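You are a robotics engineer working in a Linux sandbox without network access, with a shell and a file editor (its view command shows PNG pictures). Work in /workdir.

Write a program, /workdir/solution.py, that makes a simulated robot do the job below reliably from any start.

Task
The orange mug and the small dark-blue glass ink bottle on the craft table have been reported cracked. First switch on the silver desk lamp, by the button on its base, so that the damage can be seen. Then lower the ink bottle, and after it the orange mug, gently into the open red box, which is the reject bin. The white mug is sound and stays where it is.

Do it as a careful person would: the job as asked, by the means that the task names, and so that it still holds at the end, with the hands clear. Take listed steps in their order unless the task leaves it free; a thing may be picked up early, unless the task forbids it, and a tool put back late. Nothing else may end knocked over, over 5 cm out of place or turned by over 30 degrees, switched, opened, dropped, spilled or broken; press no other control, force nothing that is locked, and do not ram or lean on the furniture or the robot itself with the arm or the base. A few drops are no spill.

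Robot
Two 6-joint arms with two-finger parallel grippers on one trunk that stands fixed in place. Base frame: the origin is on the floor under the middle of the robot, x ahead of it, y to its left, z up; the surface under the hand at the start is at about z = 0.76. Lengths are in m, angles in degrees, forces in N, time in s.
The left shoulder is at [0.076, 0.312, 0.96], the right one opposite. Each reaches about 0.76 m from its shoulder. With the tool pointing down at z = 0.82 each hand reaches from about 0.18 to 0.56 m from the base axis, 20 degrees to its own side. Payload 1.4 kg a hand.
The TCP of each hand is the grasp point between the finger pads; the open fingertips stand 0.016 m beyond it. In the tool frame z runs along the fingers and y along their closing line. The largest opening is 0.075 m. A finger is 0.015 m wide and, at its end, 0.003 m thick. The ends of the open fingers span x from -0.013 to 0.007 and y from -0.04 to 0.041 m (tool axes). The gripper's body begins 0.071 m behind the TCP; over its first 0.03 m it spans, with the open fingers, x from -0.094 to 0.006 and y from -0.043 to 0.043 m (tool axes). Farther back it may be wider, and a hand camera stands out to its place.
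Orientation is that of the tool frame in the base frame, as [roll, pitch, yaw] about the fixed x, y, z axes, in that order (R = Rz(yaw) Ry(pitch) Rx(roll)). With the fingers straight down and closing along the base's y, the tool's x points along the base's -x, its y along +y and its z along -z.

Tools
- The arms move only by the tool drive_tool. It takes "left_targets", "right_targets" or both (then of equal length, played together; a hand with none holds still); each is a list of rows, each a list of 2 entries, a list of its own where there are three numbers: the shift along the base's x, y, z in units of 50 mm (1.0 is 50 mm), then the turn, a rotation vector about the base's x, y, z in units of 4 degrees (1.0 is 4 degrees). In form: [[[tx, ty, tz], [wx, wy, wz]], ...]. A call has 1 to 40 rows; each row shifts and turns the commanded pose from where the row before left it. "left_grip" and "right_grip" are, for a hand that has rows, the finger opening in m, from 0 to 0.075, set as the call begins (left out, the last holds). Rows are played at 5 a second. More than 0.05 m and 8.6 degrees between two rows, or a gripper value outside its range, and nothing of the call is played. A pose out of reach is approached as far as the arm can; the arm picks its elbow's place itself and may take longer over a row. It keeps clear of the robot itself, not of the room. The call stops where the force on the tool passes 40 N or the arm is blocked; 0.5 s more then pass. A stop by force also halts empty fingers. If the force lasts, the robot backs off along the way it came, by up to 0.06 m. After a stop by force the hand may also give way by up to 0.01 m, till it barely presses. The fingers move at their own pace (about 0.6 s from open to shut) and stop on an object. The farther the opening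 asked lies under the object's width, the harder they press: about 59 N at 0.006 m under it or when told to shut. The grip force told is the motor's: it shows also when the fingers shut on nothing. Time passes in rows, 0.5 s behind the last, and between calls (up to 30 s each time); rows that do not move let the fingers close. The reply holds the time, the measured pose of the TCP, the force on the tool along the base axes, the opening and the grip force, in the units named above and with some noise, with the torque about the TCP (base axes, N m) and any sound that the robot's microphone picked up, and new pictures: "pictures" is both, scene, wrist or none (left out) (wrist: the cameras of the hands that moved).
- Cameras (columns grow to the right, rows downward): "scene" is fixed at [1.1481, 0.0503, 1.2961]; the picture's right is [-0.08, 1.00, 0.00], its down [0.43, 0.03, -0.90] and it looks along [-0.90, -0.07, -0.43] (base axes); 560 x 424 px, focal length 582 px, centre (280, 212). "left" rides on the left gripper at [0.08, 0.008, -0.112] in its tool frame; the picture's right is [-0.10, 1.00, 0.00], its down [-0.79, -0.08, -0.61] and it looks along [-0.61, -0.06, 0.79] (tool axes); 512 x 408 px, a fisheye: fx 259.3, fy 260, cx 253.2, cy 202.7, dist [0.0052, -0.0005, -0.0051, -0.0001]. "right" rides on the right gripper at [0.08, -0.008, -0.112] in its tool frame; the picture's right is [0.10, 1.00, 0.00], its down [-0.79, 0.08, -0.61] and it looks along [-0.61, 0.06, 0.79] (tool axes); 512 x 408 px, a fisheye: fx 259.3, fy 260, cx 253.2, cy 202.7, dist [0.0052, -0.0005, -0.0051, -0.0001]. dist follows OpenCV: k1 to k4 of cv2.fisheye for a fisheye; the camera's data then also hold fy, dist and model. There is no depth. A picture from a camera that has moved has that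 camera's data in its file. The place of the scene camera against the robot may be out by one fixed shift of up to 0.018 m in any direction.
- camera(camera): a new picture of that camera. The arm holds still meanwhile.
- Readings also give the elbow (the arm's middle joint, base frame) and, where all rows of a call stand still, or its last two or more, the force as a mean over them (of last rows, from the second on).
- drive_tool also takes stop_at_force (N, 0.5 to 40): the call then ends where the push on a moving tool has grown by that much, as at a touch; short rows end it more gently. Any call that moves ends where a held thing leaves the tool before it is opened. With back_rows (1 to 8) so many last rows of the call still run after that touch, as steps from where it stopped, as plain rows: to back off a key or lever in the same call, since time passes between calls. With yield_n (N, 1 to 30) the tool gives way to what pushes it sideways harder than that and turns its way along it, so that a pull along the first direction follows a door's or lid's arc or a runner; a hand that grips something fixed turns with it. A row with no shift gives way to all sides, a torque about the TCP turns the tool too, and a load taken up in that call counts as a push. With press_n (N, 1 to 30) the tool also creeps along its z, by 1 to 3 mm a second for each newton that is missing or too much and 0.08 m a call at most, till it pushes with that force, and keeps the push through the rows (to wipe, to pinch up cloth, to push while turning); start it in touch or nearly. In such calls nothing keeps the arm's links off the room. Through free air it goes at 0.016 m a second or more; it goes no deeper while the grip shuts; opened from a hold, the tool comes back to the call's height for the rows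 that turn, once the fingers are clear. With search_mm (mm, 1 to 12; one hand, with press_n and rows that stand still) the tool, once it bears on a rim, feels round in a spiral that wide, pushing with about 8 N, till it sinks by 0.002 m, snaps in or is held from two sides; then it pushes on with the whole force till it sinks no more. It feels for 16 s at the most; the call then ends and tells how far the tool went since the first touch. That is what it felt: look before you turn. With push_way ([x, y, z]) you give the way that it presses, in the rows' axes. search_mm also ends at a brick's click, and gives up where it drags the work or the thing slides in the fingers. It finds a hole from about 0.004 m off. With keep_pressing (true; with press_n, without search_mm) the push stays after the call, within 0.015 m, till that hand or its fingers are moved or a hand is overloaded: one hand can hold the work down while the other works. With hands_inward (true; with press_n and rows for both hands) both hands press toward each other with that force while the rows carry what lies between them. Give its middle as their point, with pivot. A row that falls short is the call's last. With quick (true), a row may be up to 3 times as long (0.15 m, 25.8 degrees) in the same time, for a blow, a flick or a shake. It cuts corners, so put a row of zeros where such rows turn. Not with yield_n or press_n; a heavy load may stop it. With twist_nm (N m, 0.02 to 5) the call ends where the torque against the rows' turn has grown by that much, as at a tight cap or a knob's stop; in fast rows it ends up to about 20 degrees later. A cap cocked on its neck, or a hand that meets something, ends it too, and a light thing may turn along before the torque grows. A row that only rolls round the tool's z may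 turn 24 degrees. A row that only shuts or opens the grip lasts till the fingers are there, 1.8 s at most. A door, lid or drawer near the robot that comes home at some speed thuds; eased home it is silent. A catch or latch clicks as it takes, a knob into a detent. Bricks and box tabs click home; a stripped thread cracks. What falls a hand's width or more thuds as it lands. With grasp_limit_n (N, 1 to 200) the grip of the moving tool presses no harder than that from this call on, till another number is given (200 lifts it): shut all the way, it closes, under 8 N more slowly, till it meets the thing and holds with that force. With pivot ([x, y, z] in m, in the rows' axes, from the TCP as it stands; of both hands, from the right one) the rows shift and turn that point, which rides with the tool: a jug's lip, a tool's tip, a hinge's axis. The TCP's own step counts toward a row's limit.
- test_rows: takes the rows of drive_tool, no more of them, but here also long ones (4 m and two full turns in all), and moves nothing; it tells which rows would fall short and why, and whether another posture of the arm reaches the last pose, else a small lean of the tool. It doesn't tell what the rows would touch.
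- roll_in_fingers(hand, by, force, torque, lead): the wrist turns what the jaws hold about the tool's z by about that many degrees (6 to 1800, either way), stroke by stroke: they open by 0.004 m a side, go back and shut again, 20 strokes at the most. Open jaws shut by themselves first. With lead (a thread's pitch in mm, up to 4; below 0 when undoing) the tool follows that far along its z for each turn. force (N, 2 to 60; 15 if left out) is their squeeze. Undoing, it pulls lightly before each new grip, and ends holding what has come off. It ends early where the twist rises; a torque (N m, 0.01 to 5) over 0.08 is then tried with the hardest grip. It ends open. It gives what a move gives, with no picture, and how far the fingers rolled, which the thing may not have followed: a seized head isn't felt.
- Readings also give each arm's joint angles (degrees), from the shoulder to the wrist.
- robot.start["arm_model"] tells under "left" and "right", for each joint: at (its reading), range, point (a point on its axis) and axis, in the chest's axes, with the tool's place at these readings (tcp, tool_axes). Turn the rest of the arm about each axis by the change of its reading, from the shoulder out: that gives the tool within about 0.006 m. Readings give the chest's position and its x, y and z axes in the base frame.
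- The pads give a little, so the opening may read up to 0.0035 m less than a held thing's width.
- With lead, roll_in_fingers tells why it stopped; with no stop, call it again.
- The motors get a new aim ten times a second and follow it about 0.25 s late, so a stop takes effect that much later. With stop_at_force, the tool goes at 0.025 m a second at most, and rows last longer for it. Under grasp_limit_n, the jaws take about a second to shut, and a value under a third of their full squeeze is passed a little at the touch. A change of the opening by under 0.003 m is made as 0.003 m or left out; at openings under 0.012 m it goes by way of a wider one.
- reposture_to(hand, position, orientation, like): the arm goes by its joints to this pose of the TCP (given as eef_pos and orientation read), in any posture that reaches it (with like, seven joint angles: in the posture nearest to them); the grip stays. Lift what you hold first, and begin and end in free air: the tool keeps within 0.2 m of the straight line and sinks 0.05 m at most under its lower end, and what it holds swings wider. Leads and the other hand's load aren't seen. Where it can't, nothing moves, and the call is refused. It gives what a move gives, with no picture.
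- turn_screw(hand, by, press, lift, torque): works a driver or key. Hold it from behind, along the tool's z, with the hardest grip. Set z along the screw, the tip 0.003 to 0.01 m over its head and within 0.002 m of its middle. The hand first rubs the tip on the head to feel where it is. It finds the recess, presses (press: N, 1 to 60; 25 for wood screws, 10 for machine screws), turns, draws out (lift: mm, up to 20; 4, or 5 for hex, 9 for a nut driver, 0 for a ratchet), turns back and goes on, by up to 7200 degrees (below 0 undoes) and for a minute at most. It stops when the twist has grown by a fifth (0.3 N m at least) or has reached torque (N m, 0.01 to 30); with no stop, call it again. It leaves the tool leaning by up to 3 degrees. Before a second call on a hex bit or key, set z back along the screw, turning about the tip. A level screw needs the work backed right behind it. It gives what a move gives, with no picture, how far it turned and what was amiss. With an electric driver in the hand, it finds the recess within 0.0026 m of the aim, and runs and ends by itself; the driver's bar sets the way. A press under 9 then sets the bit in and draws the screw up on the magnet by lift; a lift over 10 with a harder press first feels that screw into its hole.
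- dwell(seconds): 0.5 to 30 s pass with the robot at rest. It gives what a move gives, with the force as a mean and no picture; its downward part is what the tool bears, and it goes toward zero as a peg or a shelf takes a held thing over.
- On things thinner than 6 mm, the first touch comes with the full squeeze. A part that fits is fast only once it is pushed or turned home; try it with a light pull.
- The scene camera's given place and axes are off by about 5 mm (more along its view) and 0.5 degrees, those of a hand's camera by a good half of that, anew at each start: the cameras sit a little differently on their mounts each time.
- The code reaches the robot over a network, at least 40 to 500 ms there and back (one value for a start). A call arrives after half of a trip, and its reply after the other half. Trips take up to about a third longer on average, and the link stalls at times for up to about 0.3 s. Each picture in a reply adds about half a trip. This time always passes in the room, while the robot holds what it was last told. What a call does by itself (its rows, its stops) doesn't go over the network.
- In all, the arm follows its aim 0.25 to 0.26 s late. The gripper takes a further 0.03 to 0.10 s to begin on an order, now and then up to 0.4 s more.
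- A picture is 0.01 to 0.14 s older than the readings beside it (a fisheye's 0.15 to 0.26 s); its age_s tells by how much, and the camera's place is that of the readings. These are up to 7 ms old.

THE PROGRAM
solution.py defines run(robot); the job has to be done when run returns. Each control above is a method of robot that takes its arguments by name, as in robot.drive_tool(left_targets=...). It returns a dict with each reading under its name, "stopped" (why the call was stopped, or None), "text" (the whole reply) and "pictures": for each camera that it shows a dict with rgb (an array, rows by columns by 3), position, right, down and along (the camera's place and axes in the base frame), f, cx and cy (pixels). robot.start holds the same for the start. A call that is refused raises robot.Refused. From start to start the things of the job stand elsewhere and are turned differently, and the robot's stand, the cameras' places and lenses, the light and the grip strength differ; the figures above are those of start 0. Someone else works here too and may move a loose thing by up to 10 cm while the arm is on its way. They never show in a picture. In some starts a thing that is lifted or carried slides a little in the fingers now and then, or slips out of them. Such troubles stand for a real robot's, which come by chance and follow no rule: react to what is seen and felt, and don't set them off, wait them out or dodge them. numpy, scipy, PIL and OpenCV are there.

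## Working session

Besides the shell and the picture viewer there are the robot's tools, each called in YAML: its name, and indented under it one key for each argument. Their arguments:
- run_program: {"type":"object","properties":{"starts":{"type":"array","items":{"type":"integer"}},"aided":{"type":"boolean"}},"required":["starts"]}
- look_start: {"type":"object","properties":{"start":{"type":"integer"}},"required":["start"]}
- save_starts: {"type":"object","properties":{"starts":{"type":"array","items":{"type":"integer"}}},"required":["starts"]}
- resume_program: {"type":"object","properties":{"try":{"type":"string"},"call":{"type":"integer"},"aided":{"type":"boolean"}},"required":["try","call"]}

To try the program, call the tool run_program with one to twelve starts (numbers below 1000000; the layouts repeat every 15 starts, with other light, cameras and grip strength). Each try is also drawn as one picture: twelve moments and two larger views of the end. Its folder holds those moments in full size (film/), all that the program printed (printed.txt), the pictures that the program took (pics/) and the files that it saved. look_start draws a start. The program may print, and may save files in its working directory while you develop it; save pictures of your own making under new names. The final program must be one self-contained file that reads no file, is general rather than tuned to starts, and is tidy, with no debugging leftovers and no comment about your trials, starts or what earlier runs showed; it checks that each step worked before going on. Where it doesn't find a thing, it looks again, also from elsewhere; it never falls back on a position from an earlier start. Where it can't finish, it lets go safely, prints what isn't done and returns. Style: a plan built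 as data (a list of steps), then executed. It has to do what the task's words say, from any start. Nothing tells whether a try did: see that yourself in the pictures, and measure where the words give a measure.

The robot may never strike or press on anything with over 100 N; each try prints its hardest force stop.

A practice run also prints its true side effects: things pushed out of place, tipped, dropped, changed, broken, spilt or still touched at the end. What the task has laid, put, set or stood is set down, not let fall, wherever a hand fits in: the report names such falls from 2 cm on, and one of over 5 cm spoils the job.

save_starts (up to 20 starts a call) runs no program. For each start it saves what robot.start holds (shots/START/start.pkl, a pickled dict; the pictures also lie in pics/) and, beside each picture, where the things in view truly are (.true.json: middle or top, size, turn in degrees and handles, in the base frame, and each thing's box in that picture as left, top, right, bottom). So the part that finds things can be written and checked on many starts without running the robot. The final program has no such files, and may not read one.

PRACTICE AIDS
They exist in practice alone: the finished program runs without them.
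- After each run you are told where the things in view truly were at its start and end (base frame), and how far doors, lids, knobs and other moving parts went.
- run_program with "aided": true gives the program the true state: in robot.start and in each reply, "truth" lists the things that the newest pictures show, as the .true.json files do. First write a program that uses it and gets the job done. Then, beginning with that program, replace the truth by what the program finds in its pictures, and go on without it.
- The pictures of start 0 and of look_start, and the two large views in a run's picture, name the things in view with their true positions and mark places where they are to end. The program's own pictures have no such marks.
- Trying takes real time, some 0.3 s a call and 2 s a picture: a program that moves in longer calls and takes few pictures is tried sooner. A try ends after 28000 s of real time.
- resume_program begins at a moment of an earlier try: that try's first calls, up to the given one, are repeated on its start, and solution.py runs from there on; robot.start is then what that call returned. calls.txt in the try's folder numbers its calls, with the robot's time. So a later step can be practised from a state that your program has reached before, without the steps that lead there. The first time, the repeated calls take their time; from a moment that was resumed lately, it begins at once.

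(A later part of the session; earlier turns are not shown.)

View /workdir/dev/g.png

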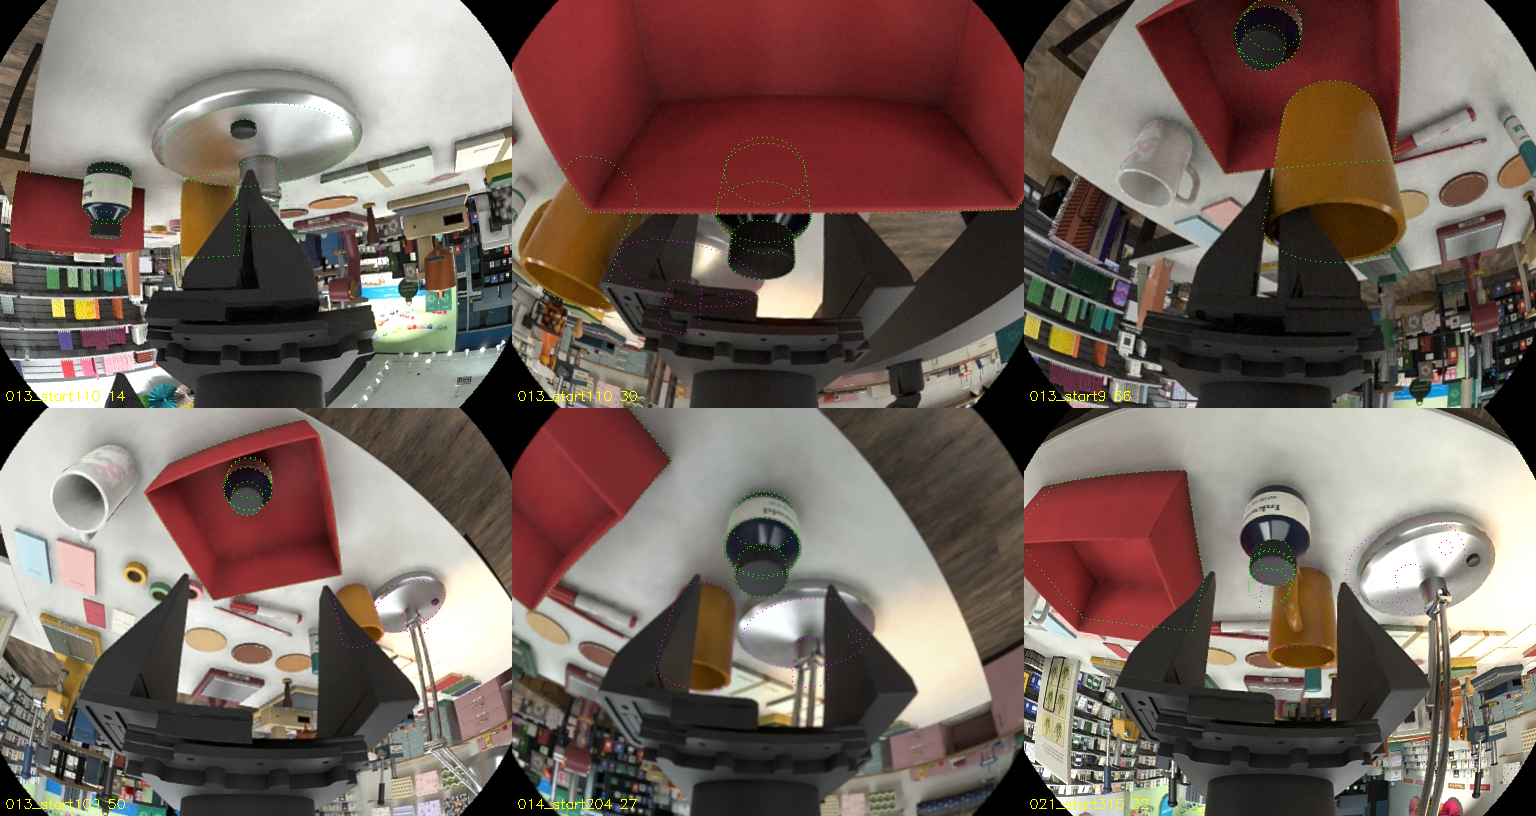

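```bash
cd /workdir; wc -l src/*.py; cat src/d_scene.py
```

```text
  143 src/a_geometry.py
  216 src/b_view.py
  194 src/c_arm.py
  274 src/d_scene.py
  208 src/e_plan.py
  350 src/f_job.py
   52 src/y_sabotage.py
   71 src/z_debug.py
 1508 total


# ---------------------------------------------------------------- what stands where

SEED_COLOURS = {"box": "red", "mug": "orange", "bottle": "blue"}
TURNS = {"box": np.arange(-40, 50, 10) * DEG, "mug": [0.0], "bottle": [0.0]}
LYING_TURNS = {"mug": np.arange(-90, 90, 15) * DEG, "bottle": np.arange(-180, 180, 15) * DEG}
ALL_ROUND = np.arange(0, 360, 4) * DEG
FARTHEST_MOVE = 0.16
BOX_OPENING = [(None, grid([-0.08, 0.08], [-0.08, 0.08], [BOX_HEIGHT]))]
FLOOR = TABLE + BOX_WALL


def on_level(view, camera, pixel, level):
    """Where a pixel's ray meets a level plane within the arms' range, else None."""
    ray = camera.axes @ view.ray(pixel)
    if ray[2] < -0.15:
        point = camera.origin + ray * (level - camera.origin[2]) / ray[2]
        if 0.15 < point[0] < 0.8 and abs(point[1]) < 0.65:
            return point
    return None


class Scene:
    """A Kalman filter over both hands' errors and each thing's place. A place is x, y, yaw and
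    whether the thing lies on its side (0 or 1, which the filter leaves as it is)."""

    SLOTS = {"left": slice(0, 6), "right": slice(6, 12), "box": slice(12, 16),
             "mug": slice(16, 20), "bottle": slice(20, 24), "lamp": slice(24, 28)}

    def __init__(self):
        self.state = np.zeros(28)
        self.spread = np.diag(([3 * DEG] * 3 + [0.006] * 3) * 2 + [0.05, 0.05, 0.3, 0.1] * 4) ** 2
        self.known = set()
        self.may_lie = set()
        self.last_look = {}
        self.handle_votes = np.zeros(len(ALL_ROUND))

    def place(self, name):
        return self.state[self.SLOTS[name]]

    def in_box(self, name, place=None):
        if name == "box" or "box" not in self.known or (place is None and name not in self.known):
            return False
        place = self.place(name) if place is None else place
        return np.abs(self.pose("box").inverse().point([place[0], place[1], 0])[:2]).max() < BOX_HALF

    def lies(self, name, place=None):
        return bool((self.place(name) if place is None else place)[3] > 0.5)

    def posture(self, name, place=None):
        return LYING[name] if self.lies(name, place) else STANDING

    def spot(self, name, place=None):
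        """The level frame on the surface below a thing."""
        x, y, yaw, _ = place = self.place(name) if place is None else place
        return Pose(yawed(yaw), np.array([x, y, FLOOR if self.in_box(name, place) else TABLE]))

    def pose(self, name, place=None):
        return self.spot(name, place) @ self.posture(name, place)

    def middle(self, name, place=None):
        return self.pose(name, place).point(UP * HEIGHTS[name] / 2)

    def restart(self, name, place, doubt=0.05):
        """Take a thing to be newly put at about this place."""
        slot = self.SLOTS[name]
        self.state[slot] = place
        self.spread[slot, :] = self.spread[:, slot] = 0
        self.spread[slot, slot] = np.diag([doubt, doubt, 0.3, 0.1]) ** 2
        self.known.add(name)
        if name == "mug":
            self.handle_votes = 0.01 * np.cos(ALL_ROUND - place[2])

    def put(self, name, spot, doubt=0.05):
        self.restart(name, np.r_[spot.origin[:2], bearing(spot.axes[:, 0]), self.lies(name)], doubt)

    def move(self, name, place):
        """Take a thing to have been moved here, with all that is in it."""
        move = self.pose(name, place) @ self.pose(name).inverse()
        for inside in [other for other in self.known if name == "box" and self.in_box(other)]:
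            self.put(inside, move @ self.spot(inside))
        self.restart(name, place)

    def loosen(self, name, doubts):
        self.spread[self.SLOTS[name], self.SLOTS[name]] += np.diag(doubts) ** 2

    def hidden(self, view, camera, name, place, blind):
        """The pixels in which other things may cover one at this place."""
        hidden, into = blind.copy(), camera.inverse()
        away = np.linalg.norm(self.middle(name, place) - camera.origin)
        for other in self.known - {name, "lamp"}:
            pose = into @ self.pose(other)
            if other == "box" and self.in_box(name, place):
                hidden |= view.cover(SHAPES["box"], pose) & ~view.cover(BOX_OPENING, pose, 0)
            elif np.linalg.norm(self.middle(other) - camera.origin) < away or (name == "box" and self.in_box(other)):
                hidden |= view.cover(COVERS[other], pose)
        return hidden

    def slide(self, view, camera, name, place, hidden, reach):
        """The best match near a place: its score, its place and the share in sight."""
        into = camera.inverse()
        score, shift, sight = view.match(SHAPES[name], into @ self.pose(name, place), hidden, reach)
        middle = self.middle(name, place)
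        point = on_level(view, camera, view.project(into.point(middle)) + shift, middle[2])
        if point is None:
            return 0.0, place, sight
        place = np.r_[point[:2], place[2:]]
        if name != "box":  # a small thing that is cut by the picture's edge fits in too many ways
            sight *= view.framed(SHAPES[name], into @ self.pose(name, place)) ** 3
        return score, place, sight

    def search(self, view, camera, name, place, hidden_at, reach):
        """Like slide, but over all turns too; the given turn is kept unless another fits better."""
        _, place, _ = self.slide(view, camera, name, place, hidden_at(place), reach)
        hidden = hidden_at(place)
        turns, reach = (LYING_TURNS[name], reach) if self.lies(name, place) else (TURNS[name], 10)
        tries = [self.slide(view, camera, name, place + [0, 0, extra, 0], hidden, reach) for extra in turns]
        return tries[np.argmax([t[0] + 0.01 * (extra == 0) for t, extra in zip(tries, turns)])]

    def matches(self, view, camera, name, hidden_at):
        """Scores and places at which the picture may show a thing, first trying where it was."""
        if name in self.known:
            score, place, sight = self.search(view, camera, name, self.place(name).copy(), hidden_at, 30)
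            if score > 0.55 and sight > (0.25 if name == "box" else 0.45):
                yield score, place
        for pixel, _, _ in blobs(view.masks[SEED_COLOURS[name]] * ~view.blind)[:5]:
            point = on_level(view, camera, pixel, TABLE + HEIGHTS[name] / 2)
            if point is not None and self.may_be_at(name, point):
                for lies in range(1 + (name in self.may_lie)):
                    seed = np.r_[point[:2], self.place(name)[2], lies]
                    score, place, sight = self.search(view, camera, name, seed, hidden_at, 40)
                    if score > 0.6 and sight > 0.6:
                        yield score, place

    def may_be_at(self, name, point):
        return name not in self.known or np.linalg.norm(point[:2] - self.place(name)[:2]) < FARTHEST_MOVE

    def find_handle(self, view, camera, hidden):
        """Turn the mug to where the pictures so far show its handle best."""
        into, place = camera.inverse(), self.place("mug")
        line = np.vstack([np.linspace(a, b, 4, endpoint=False) for a, b in zip(HANDLE, HANDLE[1:])])
        lines = self.posture("mug").points(line) @ yawed(-ALL_ROUND) + self.spot("mug").origin
        pixels = view.project(into.points(lines))
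        clear = sample((~(hidden | view.cover(SHAPES["mug"], into @ self.pose("mug"), 2))).astype(np.float32), pixels)
        votes = np.mean((sample(view.masks["orange"], pixels) - 0.4) * clear, axis=1)
        self.handle_votes = 0.85 * self.handle_votes + gaussian_filter1d(votes, 1, mode="wrap")
        if self.lies("mug"):
            ends = place[2] + np.array([0, np.pi])
            place[2] = ends[np.interp(ends, ALL_ROUND, self.handle_votes, period=2 * np.pi).argmax()]
        else:
            place[2] = ALL_ROUND[self.handle_votes.argmax()]

    def button_like(self, view, camera, hidden, darkness):
        """The places of round dark spots that have the button's size."""
        for pixel, area, size in blobs((view.dip < darkness) & ~hidden):
            button = on_level(view, camera, pixel, TABLE + BUTTON[2] - 0.003)
            if button is not None and area > 0.6 * size.prod() and size.max() < 1.8 * size.min():
                radius = 0.0075 * view.focal[0] / np.linalg.norm(button - camera.origin)
                if 0.55 < area / (np.pi * radius ** 2) < 1.8 and self.may_be_at("lamp", button):
                    yield button

    def lamp_matches(self, view, camera, hidden):
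        """The same for the lamp: its button where it was, or else one with the edge of the base round it."""
        for darkness in (0.52, 0.42, 0.64) if "lamp" in self.known else ():
            for button in self.button_like(view, camera, hidden, darkness):
                shift = (button - self.pose("lamp").point(BUTTON))[:2]
                if np.linalg.norm(shift) < 0.012:
                    yield 1.0, self.place("lamp") + np.r_[shift, 0, 0]
        rings = (SHAPES["lamp"][0][1] - BUTTON + 0.003 * UP) @ yawed(-ALL_ROUND)
        scales = np.arange(0.88, 1.13, 0.03)[:, None, None, None]
        for darkness in (0.42, 0.52):
            for button in self.button_like(view, camera, hidden, darkness):
                support = view.ring_support((rings + scales * (button - camera.origin)) @ camera.axes, hidden).max(axis=0)
                if support.max() > 0.33:
                    yaw = ALL_ROUND[support.argmax()]
                    yield support.max() + 0.22, np.r_[(button - yawed(yaw) @ BUTTON)[:2], yaw, 0]

    def has_moved(self, view, camera_at, name, place):
        """Whether a thing shows farther from its old place than the doubts about both allow."""
        if name not in self.known or np.abs(place[2:] - self.place(name)[2:]).max() > 12 * DEG:
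            return True

        def pixel(state):
            return view.project(camera_at(state).inverse().point(self.middle(name, state[self.SLOTS[name]])))

        expected = pixel(self.state)
        slopes = np.column_stack([(pixel(self.state + 1e-5 * e) - expected) / 1e-5 for e in np.eye(28)])
        off = view.project(camera_at(self.state).inverse().point(self.middle(name, place))) - expected
        return off @ np.linalg.solve(slopes @ self.spread @ slopes.T + 4 * np.eye(2), off) > 14

    def refitted(self, view, camera_at, name, place, hidden, moved):
        """A copy of the scene with a thing fitted to the picture, starting from a place; and that fit."""
        scene, slot = deepcopy(self), self.SLOTS[name]
        if moved:
            scene.move(name, place)
        guess = scene.state.copy()
        guess[slot] = place
        fit = view.fit(scene.state, scene.spread, lambda x: camera_at(x).inverse() @ scene.pose(name, x[slot]),
                       SHAPES[name], hidden, [7, 5, 3, 2], guess)
        scene.state, scene.spread = fit.state, fit.spread
        if name == "mug":
            scene.find_handle(view, camera_at(fit.state), hidden)
        return scene, fit

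    def locate(self, view, camera_at, name, blind):
        """Update from the match of a thing that the picture's edges bear out best; true if there is one."""
        camera, fitted = camera_at(self.state), []

        def hidden_at(place):
            return self.hidden(view, camera, name, place, blind)

        matches = (self.lamp_matches(view, camera, hidden_at(self.place(name)) if name in self.known else blind)
                   if name == "lamp" else self.matches(view, camera, name, hidden_at))
        for score, place in matches:
            place[2] = self.place(name)[2] + wrapped(place[2] - self.place(name)[2])
            moved = self.has_moved(view, camera_at, name, place)
            scene, fit = self.refitted(view, camera_at, name, place, hidden_at(place), moved)
            if not moved and fit.met < 0.8:
                other, better = self.refitted(view, camera_at, name, place, hidden_at(place), True)
                if better.met > max(0.75, fit.met + 0.15):
                    scene, fit, moved = other, better, True
            if fit.met > (0.1 if score > 0.85 else 0.4):
                fitted.append(((fit.met - 0.3) * fit.tried * score * (1 - 0.12 * moved - 0.08 * place[3]), scene))
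            if fit.met > 0.8 and score > 0.7 and name in self.known - self.may_lie:
                break
        if fitted:
            vars(self).update(vars(max(fitted, key=lambda f: f[0])[1]))
        return bool(fitted)

    def follow_hold(self, view, arm):
        """Measure how the held thing sits in the fingers; true if it was seen."""
        parts, drops = SHAPES[arm.held], np.arange(0, 0.04, 0.012)
        poses = [arm.mount.inverse() @ arm.hold.shifted(-drop * UP @ arm.pose.axes) for drop in drops]
        matches = [view.match(parts, pose, view.blind, 30) for pose in poses]
        best = np.argmax([match[0] for match in matches] - 2 * drops)
        pose, (score, shift, _) = poses[best], matches[best]
        if score < 0.3:
            return False
        middle = pose.point(UP * HEIGHTS[arm.held] / 2)
        guess = np.r_[0, 0, 0, view.ray(view.project(middle) + shift) * np.linalg.norm(middle) - middle]
        centred = Pose(pose.axes, middle)

        def posed(step):
            return centred.moved(step) @ centred.inverse() @ pose

        spread = np.diag([0.15] * 3 + [0.01] * 3) ** 2
        fit = view.fit(np.zeros(6), spread, posed, parts, view.blind, [14, 10, 6, 4, 2.5], guess)
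        if fit.met > 0.4:
            arm.hold = arm.mount @ posed(fit.state)
        return fit.met > 0.4

    def look(self, arm, follow=True):
        """Take a picture with a hand's camera and update from it. Gives the names of what it showed."""
        view, reading = arm.view()
        way = np.linalg.norm(reading.origin - self.last_look.get(arm.side, reading.origin))
        self.last_look[arm.side] = reading.origin
        self.loosen(arm.side, [(0.15 + 2 * way) * DEG] * 3 + [0.001 + 0.02 * way] * 3)
        for name in SHAPES:
            self.loosen(name, [0.0007, 0.0007, 0.01, 0])

        def camera_at(state):
            return reading.moved(state[self.SLOTS[arm.side]]) @ arm.mount

        seen, blind = set(), view.blind
        if arm.held:
            if follow and self.follow_hold(view, arm):
                seen.add(arm.held)
            blind = blind | view.cover(COVERS[arm.held], arm.mount.inverse() @ arm.hold, 5)
        for name in SHAPES:
            if name != arm.held and (name != "lamp" or arm.side == "left") and self.locate(view, camera_at, name, blind):
                seen.add(name)
        arm.error = self.state[self.SLOTS[arm.side]].copy()
        return seen
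```

```bash
cd /workdir; cat src/f_job.py; cat src/y_sabotage.py; cat build.sh
```

```text
# ---------------------------------------------------------------- the steps

# Places to look from: position, heading and lean.
LOOKOUTS = {
    "left": [((0.27, 0.25, 0.97), -15, 36), ((0.26, 0.33, 0.97), -30, 36), ((0.27, 0.19, 1.0), 0, 32)],
    "right": [((0.23, -0.19, 1.05), 5, 14), ((0.33, -0.08, 1.03), 15, 25), ((0.26, -0.07, 1.05), 30, 15),
              ((0.38, -0.24, 1.03), 35, 28), ((0.33, -0.26, 1.04), -10, 20), ((0.42, -0.12, 1.04), 15, 22)],
}
BOX_LOOKOUTS = [(0, 0.05), (40, 0.03), (-40, 0.03), (0, 0.1)]  # turn, and distance short of the middle
ABOVE_THINGS = TABLE + 0.15
CARRY_HEIGHT = BOX_HEIGHT + 0.03


class Job:
    def __init__(self, robot):
        self.left, self.right = Arm(robot, "left"), Arm(robot, "right")
        self.scene = Scene()
        self.taken_from = self.dark_glow = None
        self.lowered = set()

    def travel(self, arm, goal, at=None, **options):
        for pose in choose_route(self.scene, arm, goal, at):
            stop = arm.move(pose, 0.018 if arm.held else 0.028, **options)
            if stop and stop != OUT_OF_REACH:
                raise Trouble(f"the {arm.side} hand was stopped on its way: {stop}")

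    def rise(self, arm, height=ABOVE_THINGS):
        """Straight up clear of the things, and toward the shoulder where the reach is short."""
        for _ in range(4):
            left = height - arm.pose.origin[2]
            if left < 0.012:
                return
            back = -yawed(arm.outward(arm.pose.origin))[:, 0]
            shifts = min(left, 0.05) * UP + np.outer(np.arange(0, 0.06, 0.005), back)
            poses = Pose(np.repeat(arm.pose.axes[None], len(shifts), 0), arm.pose.origin + shifts)
            slack = clearance(self.scene, arm, poses, arm.gap)[1]
            straight = np.argmax(slack > min(0.008, slack.max() - 0.001))
            if straight == 0 and left > 0.05:
                top = arm.pose.shifted(left * UP)
                if clearance(self.scene, arm, Pose(top.axes[None], top.origin[None]), arm.gap)[1][0] > 0.008:
                    arm.move(top)
                    continue
            arm.move(poses.pick(straight))

    def descend(self, arm, goal):
        """Go down to a pose in short stages, so that anything in the way is met softly."""
        start = arm.pose
        step = start.step_to(goal)
        count = int(abs(step[5]) / 0.032) + 1
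        for k in range(count):
            stage = start.moved(step * (k + 1) / count)
            if arm.move(stage) or arm.pose.origin[2] > stage.origin[2] + 0.011:
                raise Trouble(f"something is in the way of the {arm.side} hand")

    def lookouts(self, arm):
        return [Pose(tool_axes(heading * DEG, lean * DEG), np.array(position))
                for position, heading, lean in LOOKOUTS[arm.side]]

    def box_lookouts(self):
        middle = self.scene.spot("box").origin
        heading = self.right.outward(middle)
        return [Pose(tool_axes(heading + turned * DEG, 14 * DEG), middle + 0.22 * UP - back * yawed(heading)[:, 0])
                for turned, back in BOX_LOOKOUTS]

    def look_from(self, arm, pose):
        self.rise(arm)
        self.travel(arm, pose, grip=None if arm.held else OPEN)
        return self.scene.look(arm)

    def seek(self, names):
        """Look from one place after another until these things have been seen."""
        for arm, missing in ((self.right, set(names) - {"lamp"}), (self.left, set(names) & {"lamp"})):
            poses = self.lookouts(arm)
            if arm is self.right and "box" in self.scene.known:
                poses[2:2] = self.box_lookouts()
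            for pose in poses:
                if missing:
                    missing -= self.look_from(arm, pose)
            if missing:
                raise Trouble("cannot find the " + " or the ".join(sorted(missing)))

    def survey(self):
        uncalibrated = [arm for arm in (self.left, self.right) if not arm.calibrate_mount()]
        seen = set()
        for arm, number in ((self.right, 0), (self.right, 1), (self.left, 0)):
            seen |= self.look_from(arm, self.lookouts(arm)[number])
            if arm in uncalibrated and arm.calibrate_mount():
                uncalibrated.remove(arm)
        self.seek(set(SHAPES) - seen)

    def home_in(self, arm, name, choose, stages, gap):
        """Come near the pose that choose() gives, through stages of (up, back, tolerance), looking
        and choosing anew at each, and beginning again if the thing has moved."""
        (goal, room), stage = choose(), 0
        for _ in range(len(stages) + 6):
            if room < -0.02:
                raise Trouble(f"the hand cannot get at the {name}")
            up, back, tolerance = stages[stage]
            offset = up * UP - back * yawed(arm.outward(goal.origin))[:, 0]
            if arm.distance(goal.shifted(offset)) > 0.08 or stage == 0:
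                self.travel(arm, goal.shifted(offset), grip=gap)
            elif arm.settle(goal.shifted(offset), 0.004):
                self.rise(arm)
                stage = 0
                continue
            if name not in self.scene.look(arm):
                raise Trouble(f"the {name} is not where it was")
            old, (goal, room) = goal, choose()
            change = np.linalg.norm(old.step_to(goal) * [0.05, 0.05, 0.05, 1, 1, 1])
            if change > 0.025 and stage:
                self.rise(arm, goal.origin[2] + stages[0][0])
                goal, room, stage = old, 0, 0
            elif change < tolerance:
                stage += 1
                if stage == len(stages):
                    if room < 0.001:
                        raise Trouble(f"there is no room for the hand at the {name}")
                    return goal
        raise Trouble(f"the hand does not come to rest over the {name}")

    def lamp_glow(self):
        """How much warmer the table is toward the lamp's head than beside its foot, taken in strips
        so that the fringe of a glaring pool counts; and whether there is such a glare."""
        arm = self.left
        view, reading = arm.view()
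        lamp = self.scene.pose("lamp") @ Pose(yawed(LAMP_TURN), np.zeros(3))
        spots = grid(np.arange(-0.18, 0.18, 0.005), np.arange(-0.0975, 0.16, 0.005), [0])
        pixels = view.project(((reading.moved(arm.error) @ arm.mount).inverse() @ lamp).points(spots))
        red, blue = (sample(view.rgb[..., c], pixels) + 1 for c in (0, 2))
        bare = sample((~view.blind).astype(np.float32), pixels) > 0.99
        bare &= (np.linalg.norm(spots, axis=1) > 0.1) & (lamp.points(spots)[:, 0] < lamp.origin[0] + 0.02)

        def colour(low, high):
            strip = bare & (low < spots[:, 1]) & (spots[:, 1] < high)
            if np.count_nonzero(strip) < 8:
                return None
            strip &= blue >= np.median(blue[strip])
            return np.median(np.log(red / blue)[strip]), np.median(blue[strip])

        plain = colour(-0.1, -0.04)
        pool = [colour(low, low + 0.02) for low in np.arange(0, 0.15, 0.02)]
        pool = [strip for strip in pool if plain and strip and strip[1] > 0.7 * plain[1]]
        if len(pool) < 3:
            raise Trouble("cannot see the table by the lamp")
        warmth, brightness = np.max(pool, axis=0)
        return warmth - plain[0], brightness > 250

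    def lamp_is_lit(self):
        """Each click turns the lamp on or off, so after an odd number less light will do as proof."""
        glow, glare = self.lamp_glow()
        if self.dark_glow is None:
            self.dark_glow = glow if self.left.clicks == 0 else 0.0
        print("      glow", round(glow, 3), glare, self.left.clicks)
        if self.left.clicks % 2:
            return glare or glow > self.dark_glow + 0.025
        return glow > self.dark_glow + 0.07

    def press(self, goal, hardest):
        """Set the fingertip on the button and push harder until it clicks."""
        arm = self.left
        clicks = arm.clicks
        arm.settle(goal.shifted(0.008 * UP), 0.003)
        sag = arm.sag
        arm.move(goal, 0.004)
        arm.sag = sag
        for force in (2, 2, 4, 8, 13, 19, 26, 34):
            astray = np.linalg.norm((arm.pose.point(FINGERTIP) - goal.point(FINGERTIP))[:2]) > 0.012
            if arm.clicks > clicks or force > hardest or astray:
                break
            arm.push(FINGERTIP, force)
        arm.push(FINGERTIP, 0)

    def switch_on_lamp(self):
        arm, scene = self.left, self.scene
        self.rise(arm)
        for hardest in (13, 26, 34):
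            goal = self.home_in(arm, "lamp", lambda: choose_press(scene, arm),
                                [(0.12, 0.1, 0.025), (0.06, 0.02, 0.01), (0.025, 0.0, 0.003)], 0.0)
            if self.lamp_is_lit():
                return
            over = arm.pose
            self.press(goal, hardest)
            arm.move(over)
            if self.lamp_is_lit():
                return
        raise Trouble("the lamp stays dark")

    def park_left(self):
        arm = self.left
        self.rise(arm)
        position = arm.pivots[0] * [1, 1, 0] + [0.2, 0.1, 0.98]
        self.travel(arm, Pose(tool_axes(15 * DEG, 20 * DEG), position))

    def take(self, name):
        arm, scene = self.right, self.scene
        grip, lies = choose_grip(scene, arm, name)[0], scene.lies(name)

        def choose():
            if scene.lies(name) != lies:
                raise Trouble(f"the {name} is another way up than it seemed")
            return choose_grasp(scene, arm, name, grip)

        stages = [(grip.hover + 0.045, 0.04, 0.025), (grip.hover, 0.0, 0.005)]
        goal = self.home_in(arm, name, choose, stages, grip.opening)
        relative = scene.spot(name).origin - goal.origin
        self.descend(arm, goal)
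        for _ in range(4):
            arm.settle(goal, 0.004)
            scene.look(arm)  # from so low it may be hidden; then the fingers' gap will tell
            if scene.lies(name) != lies:
                raise Trouble(f"the {name} has fallen over")
            goal = Pose(goal.axes, scene.spot(name).origin - relative)
            off = goal.origin - arm.pose.origin
            if np.linalg.norm(off) < 0.005:
                break
            if np.linalg.norm(off[:2]) > 0.012:
                raise Trouble(f"the {name} has moved")
        else:
            raise Trouble(f"the fingers do not get round the {name}")
        arm.grip(0.0, grasp_limit_n=SQUEEZE[name])
        if not grip.gaps[0] < arm.gap < grip.gaps[1]:
            arm.grip(grip.opening)
            raise Trouble(f"the fingers did not close on the {name}")
        self.taken_from = arm.pose
        arm.load(name, arm.pose.inverse() @ scene.pose(name))
        scene.known.discard(name)
        scene.loosen(arm.side, [0.5 * DEG] * 3 + [0.003] * 3)
        self.lift()
        scene.look(arm)

    def foot_height(self):
        """How far the load's lowest point is above the table."""
        arm = self.right
        return (arm.pose @ arm.hold).points(load_balls(arm.held)[:, :3])[:, 2].min() - TABLE

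    def lift(self):
        self.rise(self.right, self.right.pose.origin[2] - self.foot_height() + CARRY_HEIGHT)

    def set_down(self, level):
        """Lower the load until it is felt to rest at this height, then let go and rise."""
        arm = self.right
        spot = load_spot(self.scene, arm)
        arm.move(arm.pose.shifted((level - self.foot_height()) * UP), 0.004)
        laden, arm.sag = arm.sag, arm.bare_sag
        for _ in range(4):
            if arm.push(spot.origin, 2.5) < 0.003:
                break
        if self.foot_height() > level + 0.012:
            arm.sag = laden
            raise Trouble(f"something is in the way of the {arm.held}")
        arm.push(spot.origin, 0)
        self.scene.put(arm.held, arm.pose @ spot, 0.01)
        gap = release_gap(arm)
        arm.unload()
        arm.grip(gap)
        self.rise(arm)

    def lower_into_box(self):
        arm, scene = self.right, self.scene
        stages = [(BOX_HEIGHT + 0.04, 0.03, 0.025), (BOX_HEIGHT + 0.015, 0.0, 0.005)]
        goal = self.home_in(arm, "box", lambda: choose_spot(scene, arm), stages, None)
        box = scene.pose("box")
        self.descend(arm, goal.shifted(0.018 * UP))
        arm.settle(goal.shifted(0.018 * UP), 0.005)
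        if "box" in scene.look(arm, follow=False) and np.linalg.norm(scene.pose("box").origin - box.origin) > 0.012:
            raise Trouble("the box has moved")
        self.set_down(BOX_WALL)

    def inspect_box(self, names):
        """Look into the box from above until these things have been seen in it."""
        missing = set(names)
        for number in range(len(BOX_LOOKOUTS)):
            if missing:
                missing -= set(filter(self.scene.in_box, self.look_from(self.right, self.box_lookouts()[number])))
        if missing:
            raise Trouble("not seen in the box: the " + " and the ".join(sorted(missing)))

    def put_in_box(self, name):
        arm, scene = self.right, self.scene
        if not scene.in_box(name):
            self.lowered.discard(name)
        if name not in self.lowered:
            if scene.in_box(name) and choose_grip(scene, arm, name)[1] < 0.001:
                print(f"The {name} has fallen into the box where the fingers cannot get at it.")
            else:
                if not arm.held:
                    self.take(name)
                self.lower_into_box()
            self.lowered.add(name)
        self.inspect_box(self.lowered)

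    def clear_hands(self):
        self.rise(self.right)
        self.travel(self.right, self.lookouts(self.right)[0])

    def recover(self, names):
        """After trouble: get clear and look at the things anew. They may have fallen over."""
        arm, scene = self.right, self.scene
        scene.may_lie |= (set(names) | self.lowered) & set(LYING)
        self.rise(self.left)
        seen = set()
        if arm.held:
            self.lift()
            seen = scene.look(arm) | {arm.held}
            self.lift()
        self.seek(set(names) - seen)

    def let_go(self):
        """Set the load down where it was taken from."""
        arm = self.right
        if arm.held:
            self.lift()
            self.travel(arm, Pose(self.taken_from.axes, np.r_[self.taken_from.origin[:2], arm.pose.origin[2]]))
            arm.move(arm.pose.shifted((0.02 - self.foot_height()) * UP))
            self.set_down(0.0)


Step = namedtuple("Step", "task action arguments needs")
PLAN = [
    Step("find the things on the table", Job.survey, (), ()),
    Step("switch on the desk lamp", Job.switch_on_lamp, (), ("lamp",)),
    Step("take the left hand clear", Job.park_left, (), ()),
    Step("lower the ink bottle into the red box", Job.put_in_box, ("bottle",), ("bottle", "box")),
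    Step("lower the orange mug into the red box", Job.put_in_box, ("mug",), ("mug", "box")),
    Step("take the right hand clear", Job.clear_hands, (), ()),
]
TRIES = 7


def run(robot):
    job = Job(robot)
    for number, step in enumerate(PLAN):
        for attempt in range(TRIES):
            try:
                if attempt:
                    job.recover(step.needs)
                step.action(job, *step.arguments)
                print("Done:", step.task)
                break
            except (Trouble, robot.Refused) as trouble:
                print(f"Trouble ({step.task}): {trouble}")
        else:
            print("Not done:", "; ".join(s.task for s in PLAN[number:]))
            try:
                job.let_go()
            except (Trouble, robot.Refused) as trouble:
                print(f"Trouble (let go): {trouble}")
            return


# ---- sabotage hooks (development only)
_SAB = dict(mode=SABOTAGE, done=False)
_lift0, _lower0, _home0 = Job.lift, Job.lower_into_box, Job.home_in
def _rng(job):
    return np.random.default_rng(int(abs(np.sum(job.right.robot.start["right_eef_pos"]) + np.sum(job.right.robot.start["right_force"]) + np.sum(job.right.robot.start["left_force"])) * 1e4))
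def _drop(job, tilt, height, shift=np.zeros(3)):
    arm = job.right; _SAB["done"] = True
    name = arm.held
    print(f"SABOTAGE drop {name} tilt {np.round(tilt / DEG)} height {height:.3f}")
    goal = arm.pose.moved(np.r_[tilt, shift])
    foot = (goal @ arm.hold).points(load_balls(name)[:, :3])[:, 2].min() - TABLE
    arm.move(goal); arm.move(goal.shifted((height - foot) * UP))
    arm.held = None; arm.drive([], grip=min(OPEN, arm.gap + 0.015), pause=3)
    arm.move(arm.pose.shifted(0.07 * UP)); arm.held = name
    arm.drive([], grip=0.0, pause=5)
def _lift(self):
    _lift0(self); arm = self.right; mode = _SAB["mode"].split()
    if not _SAB["done"] and mode[0] == "drop" and arm.held == mode[1]:
        r = _rng(self); _drop(self, np.r_[r.normal(size=2) * 6 * DEG, 0], r.uniform(0.04, 0.11))
def _descend(self, arm, goal, _d=Job.descend):
    mode = _SAB["mode"].split()
    if not _SAB["done"] and mode[0] == "inbox" and arm.held == mode[1]:
        r = _rng(self); _drop(self, np.r_[r.normal(size=2) * 10 * DEG, 0], r.uniform(0.085, 0.1))
    _d(self, arm, goal)
def _home(self, arm, name, choose, stages, gap):
    mode = _SAB["mode"].split()
    if mode[0] == "moved" and name not in _SAB and name in self.scene.known:
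        _SAB[name] = True; r = _rng(self); r.uniform(size=len(name)); a, d = r.uniform(-np.pi, np.pi), r.uniform(0.04, 0.1)
        print(f"SABOTAGE belief of {name} off by {d * np.cos(a):.3f} {d * np.sin(a):.3f}")
        self.scene.place(name)[:2] += [d * np.cos(a), d * np.sin(a)]
    return _home0(self, arm, name, choose, stages, gap)
def _take(self, name, _t=Job.take):
    mode = _SAB["mode"].split(); arm, scene = self.right, self.scene
    if not _SAB["done"] and mode[0] == "knock" and name == mode[1]:
        _SAB["done"] = True; r = _rng(self); foot = scene.spot(name).origin
        h, rad, far = {"bottle": (0.06, 0.016, 0.045), "mug": (0.078, 0.035, 0.06)}[name]
        for _ in range(200):
            a = r.uniform(-np.pi, np.pi); way = yawed(a)[:, 0]; axes = tool_axes(arm.outward(foot), 22 * DEG)
            ps = [Pose(axes, foot + way * s + h * UP - axes @ FINGERTIP) for s in (-rad - 0.02, far - rad)]
            room = clearance(scene, arm, stack(ps), 0.0, name)[0].min()
            land = foot + way * (0.06 if name == "bottle" else 0.08) + 0.02 * UP
            free = min(to_thing(n if n != "lamp" else "lamp base", scene.pose(n).inverse().point(land)) for n in scene.known - {name})
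            if room > 0.005 and free > 0.04 and land[0] > foot[0] - 0.03: break
        print(f"SABOTAGE knock {name} toward {a / DEG:.0f} room {room:.3f} free {free:.3f}")
        self.travel(arm, ps[0].shifted(0.07 * UP), grip=0.0); scene.look(arm)
        ps = [p.shifted(scene.spot(name).origin - foot) for p in ps]
        arm.move(ps[0]); arm.settle(ps[0], 0.003); arm.move(ps[1], 0.024); self.rise(arm)
        raise Trouble("knocked")
    _t(self, name)
Job.lift, Job.descend, Job.home_in, Job.take = _lift, _descend, _home, _take
#!/bin/bash
cd /workdir; cat src/[a-f]_*.py > dev/clean.py
if [ "$1" = final ]; then cp dev/clean.py solution.py
elif [ -n "$1" ]; then (cat dev/clean.py src/z_debug.py; echo "SABOTAGE = '$1'"; cat src/y_sabotage.py) > solution.py
else cat dev/clean.py src/z_debug.py > solution.py; fi
python3 -c "import ast;ast.parse(open('solution.py').read())"; wc -l solution.py
```

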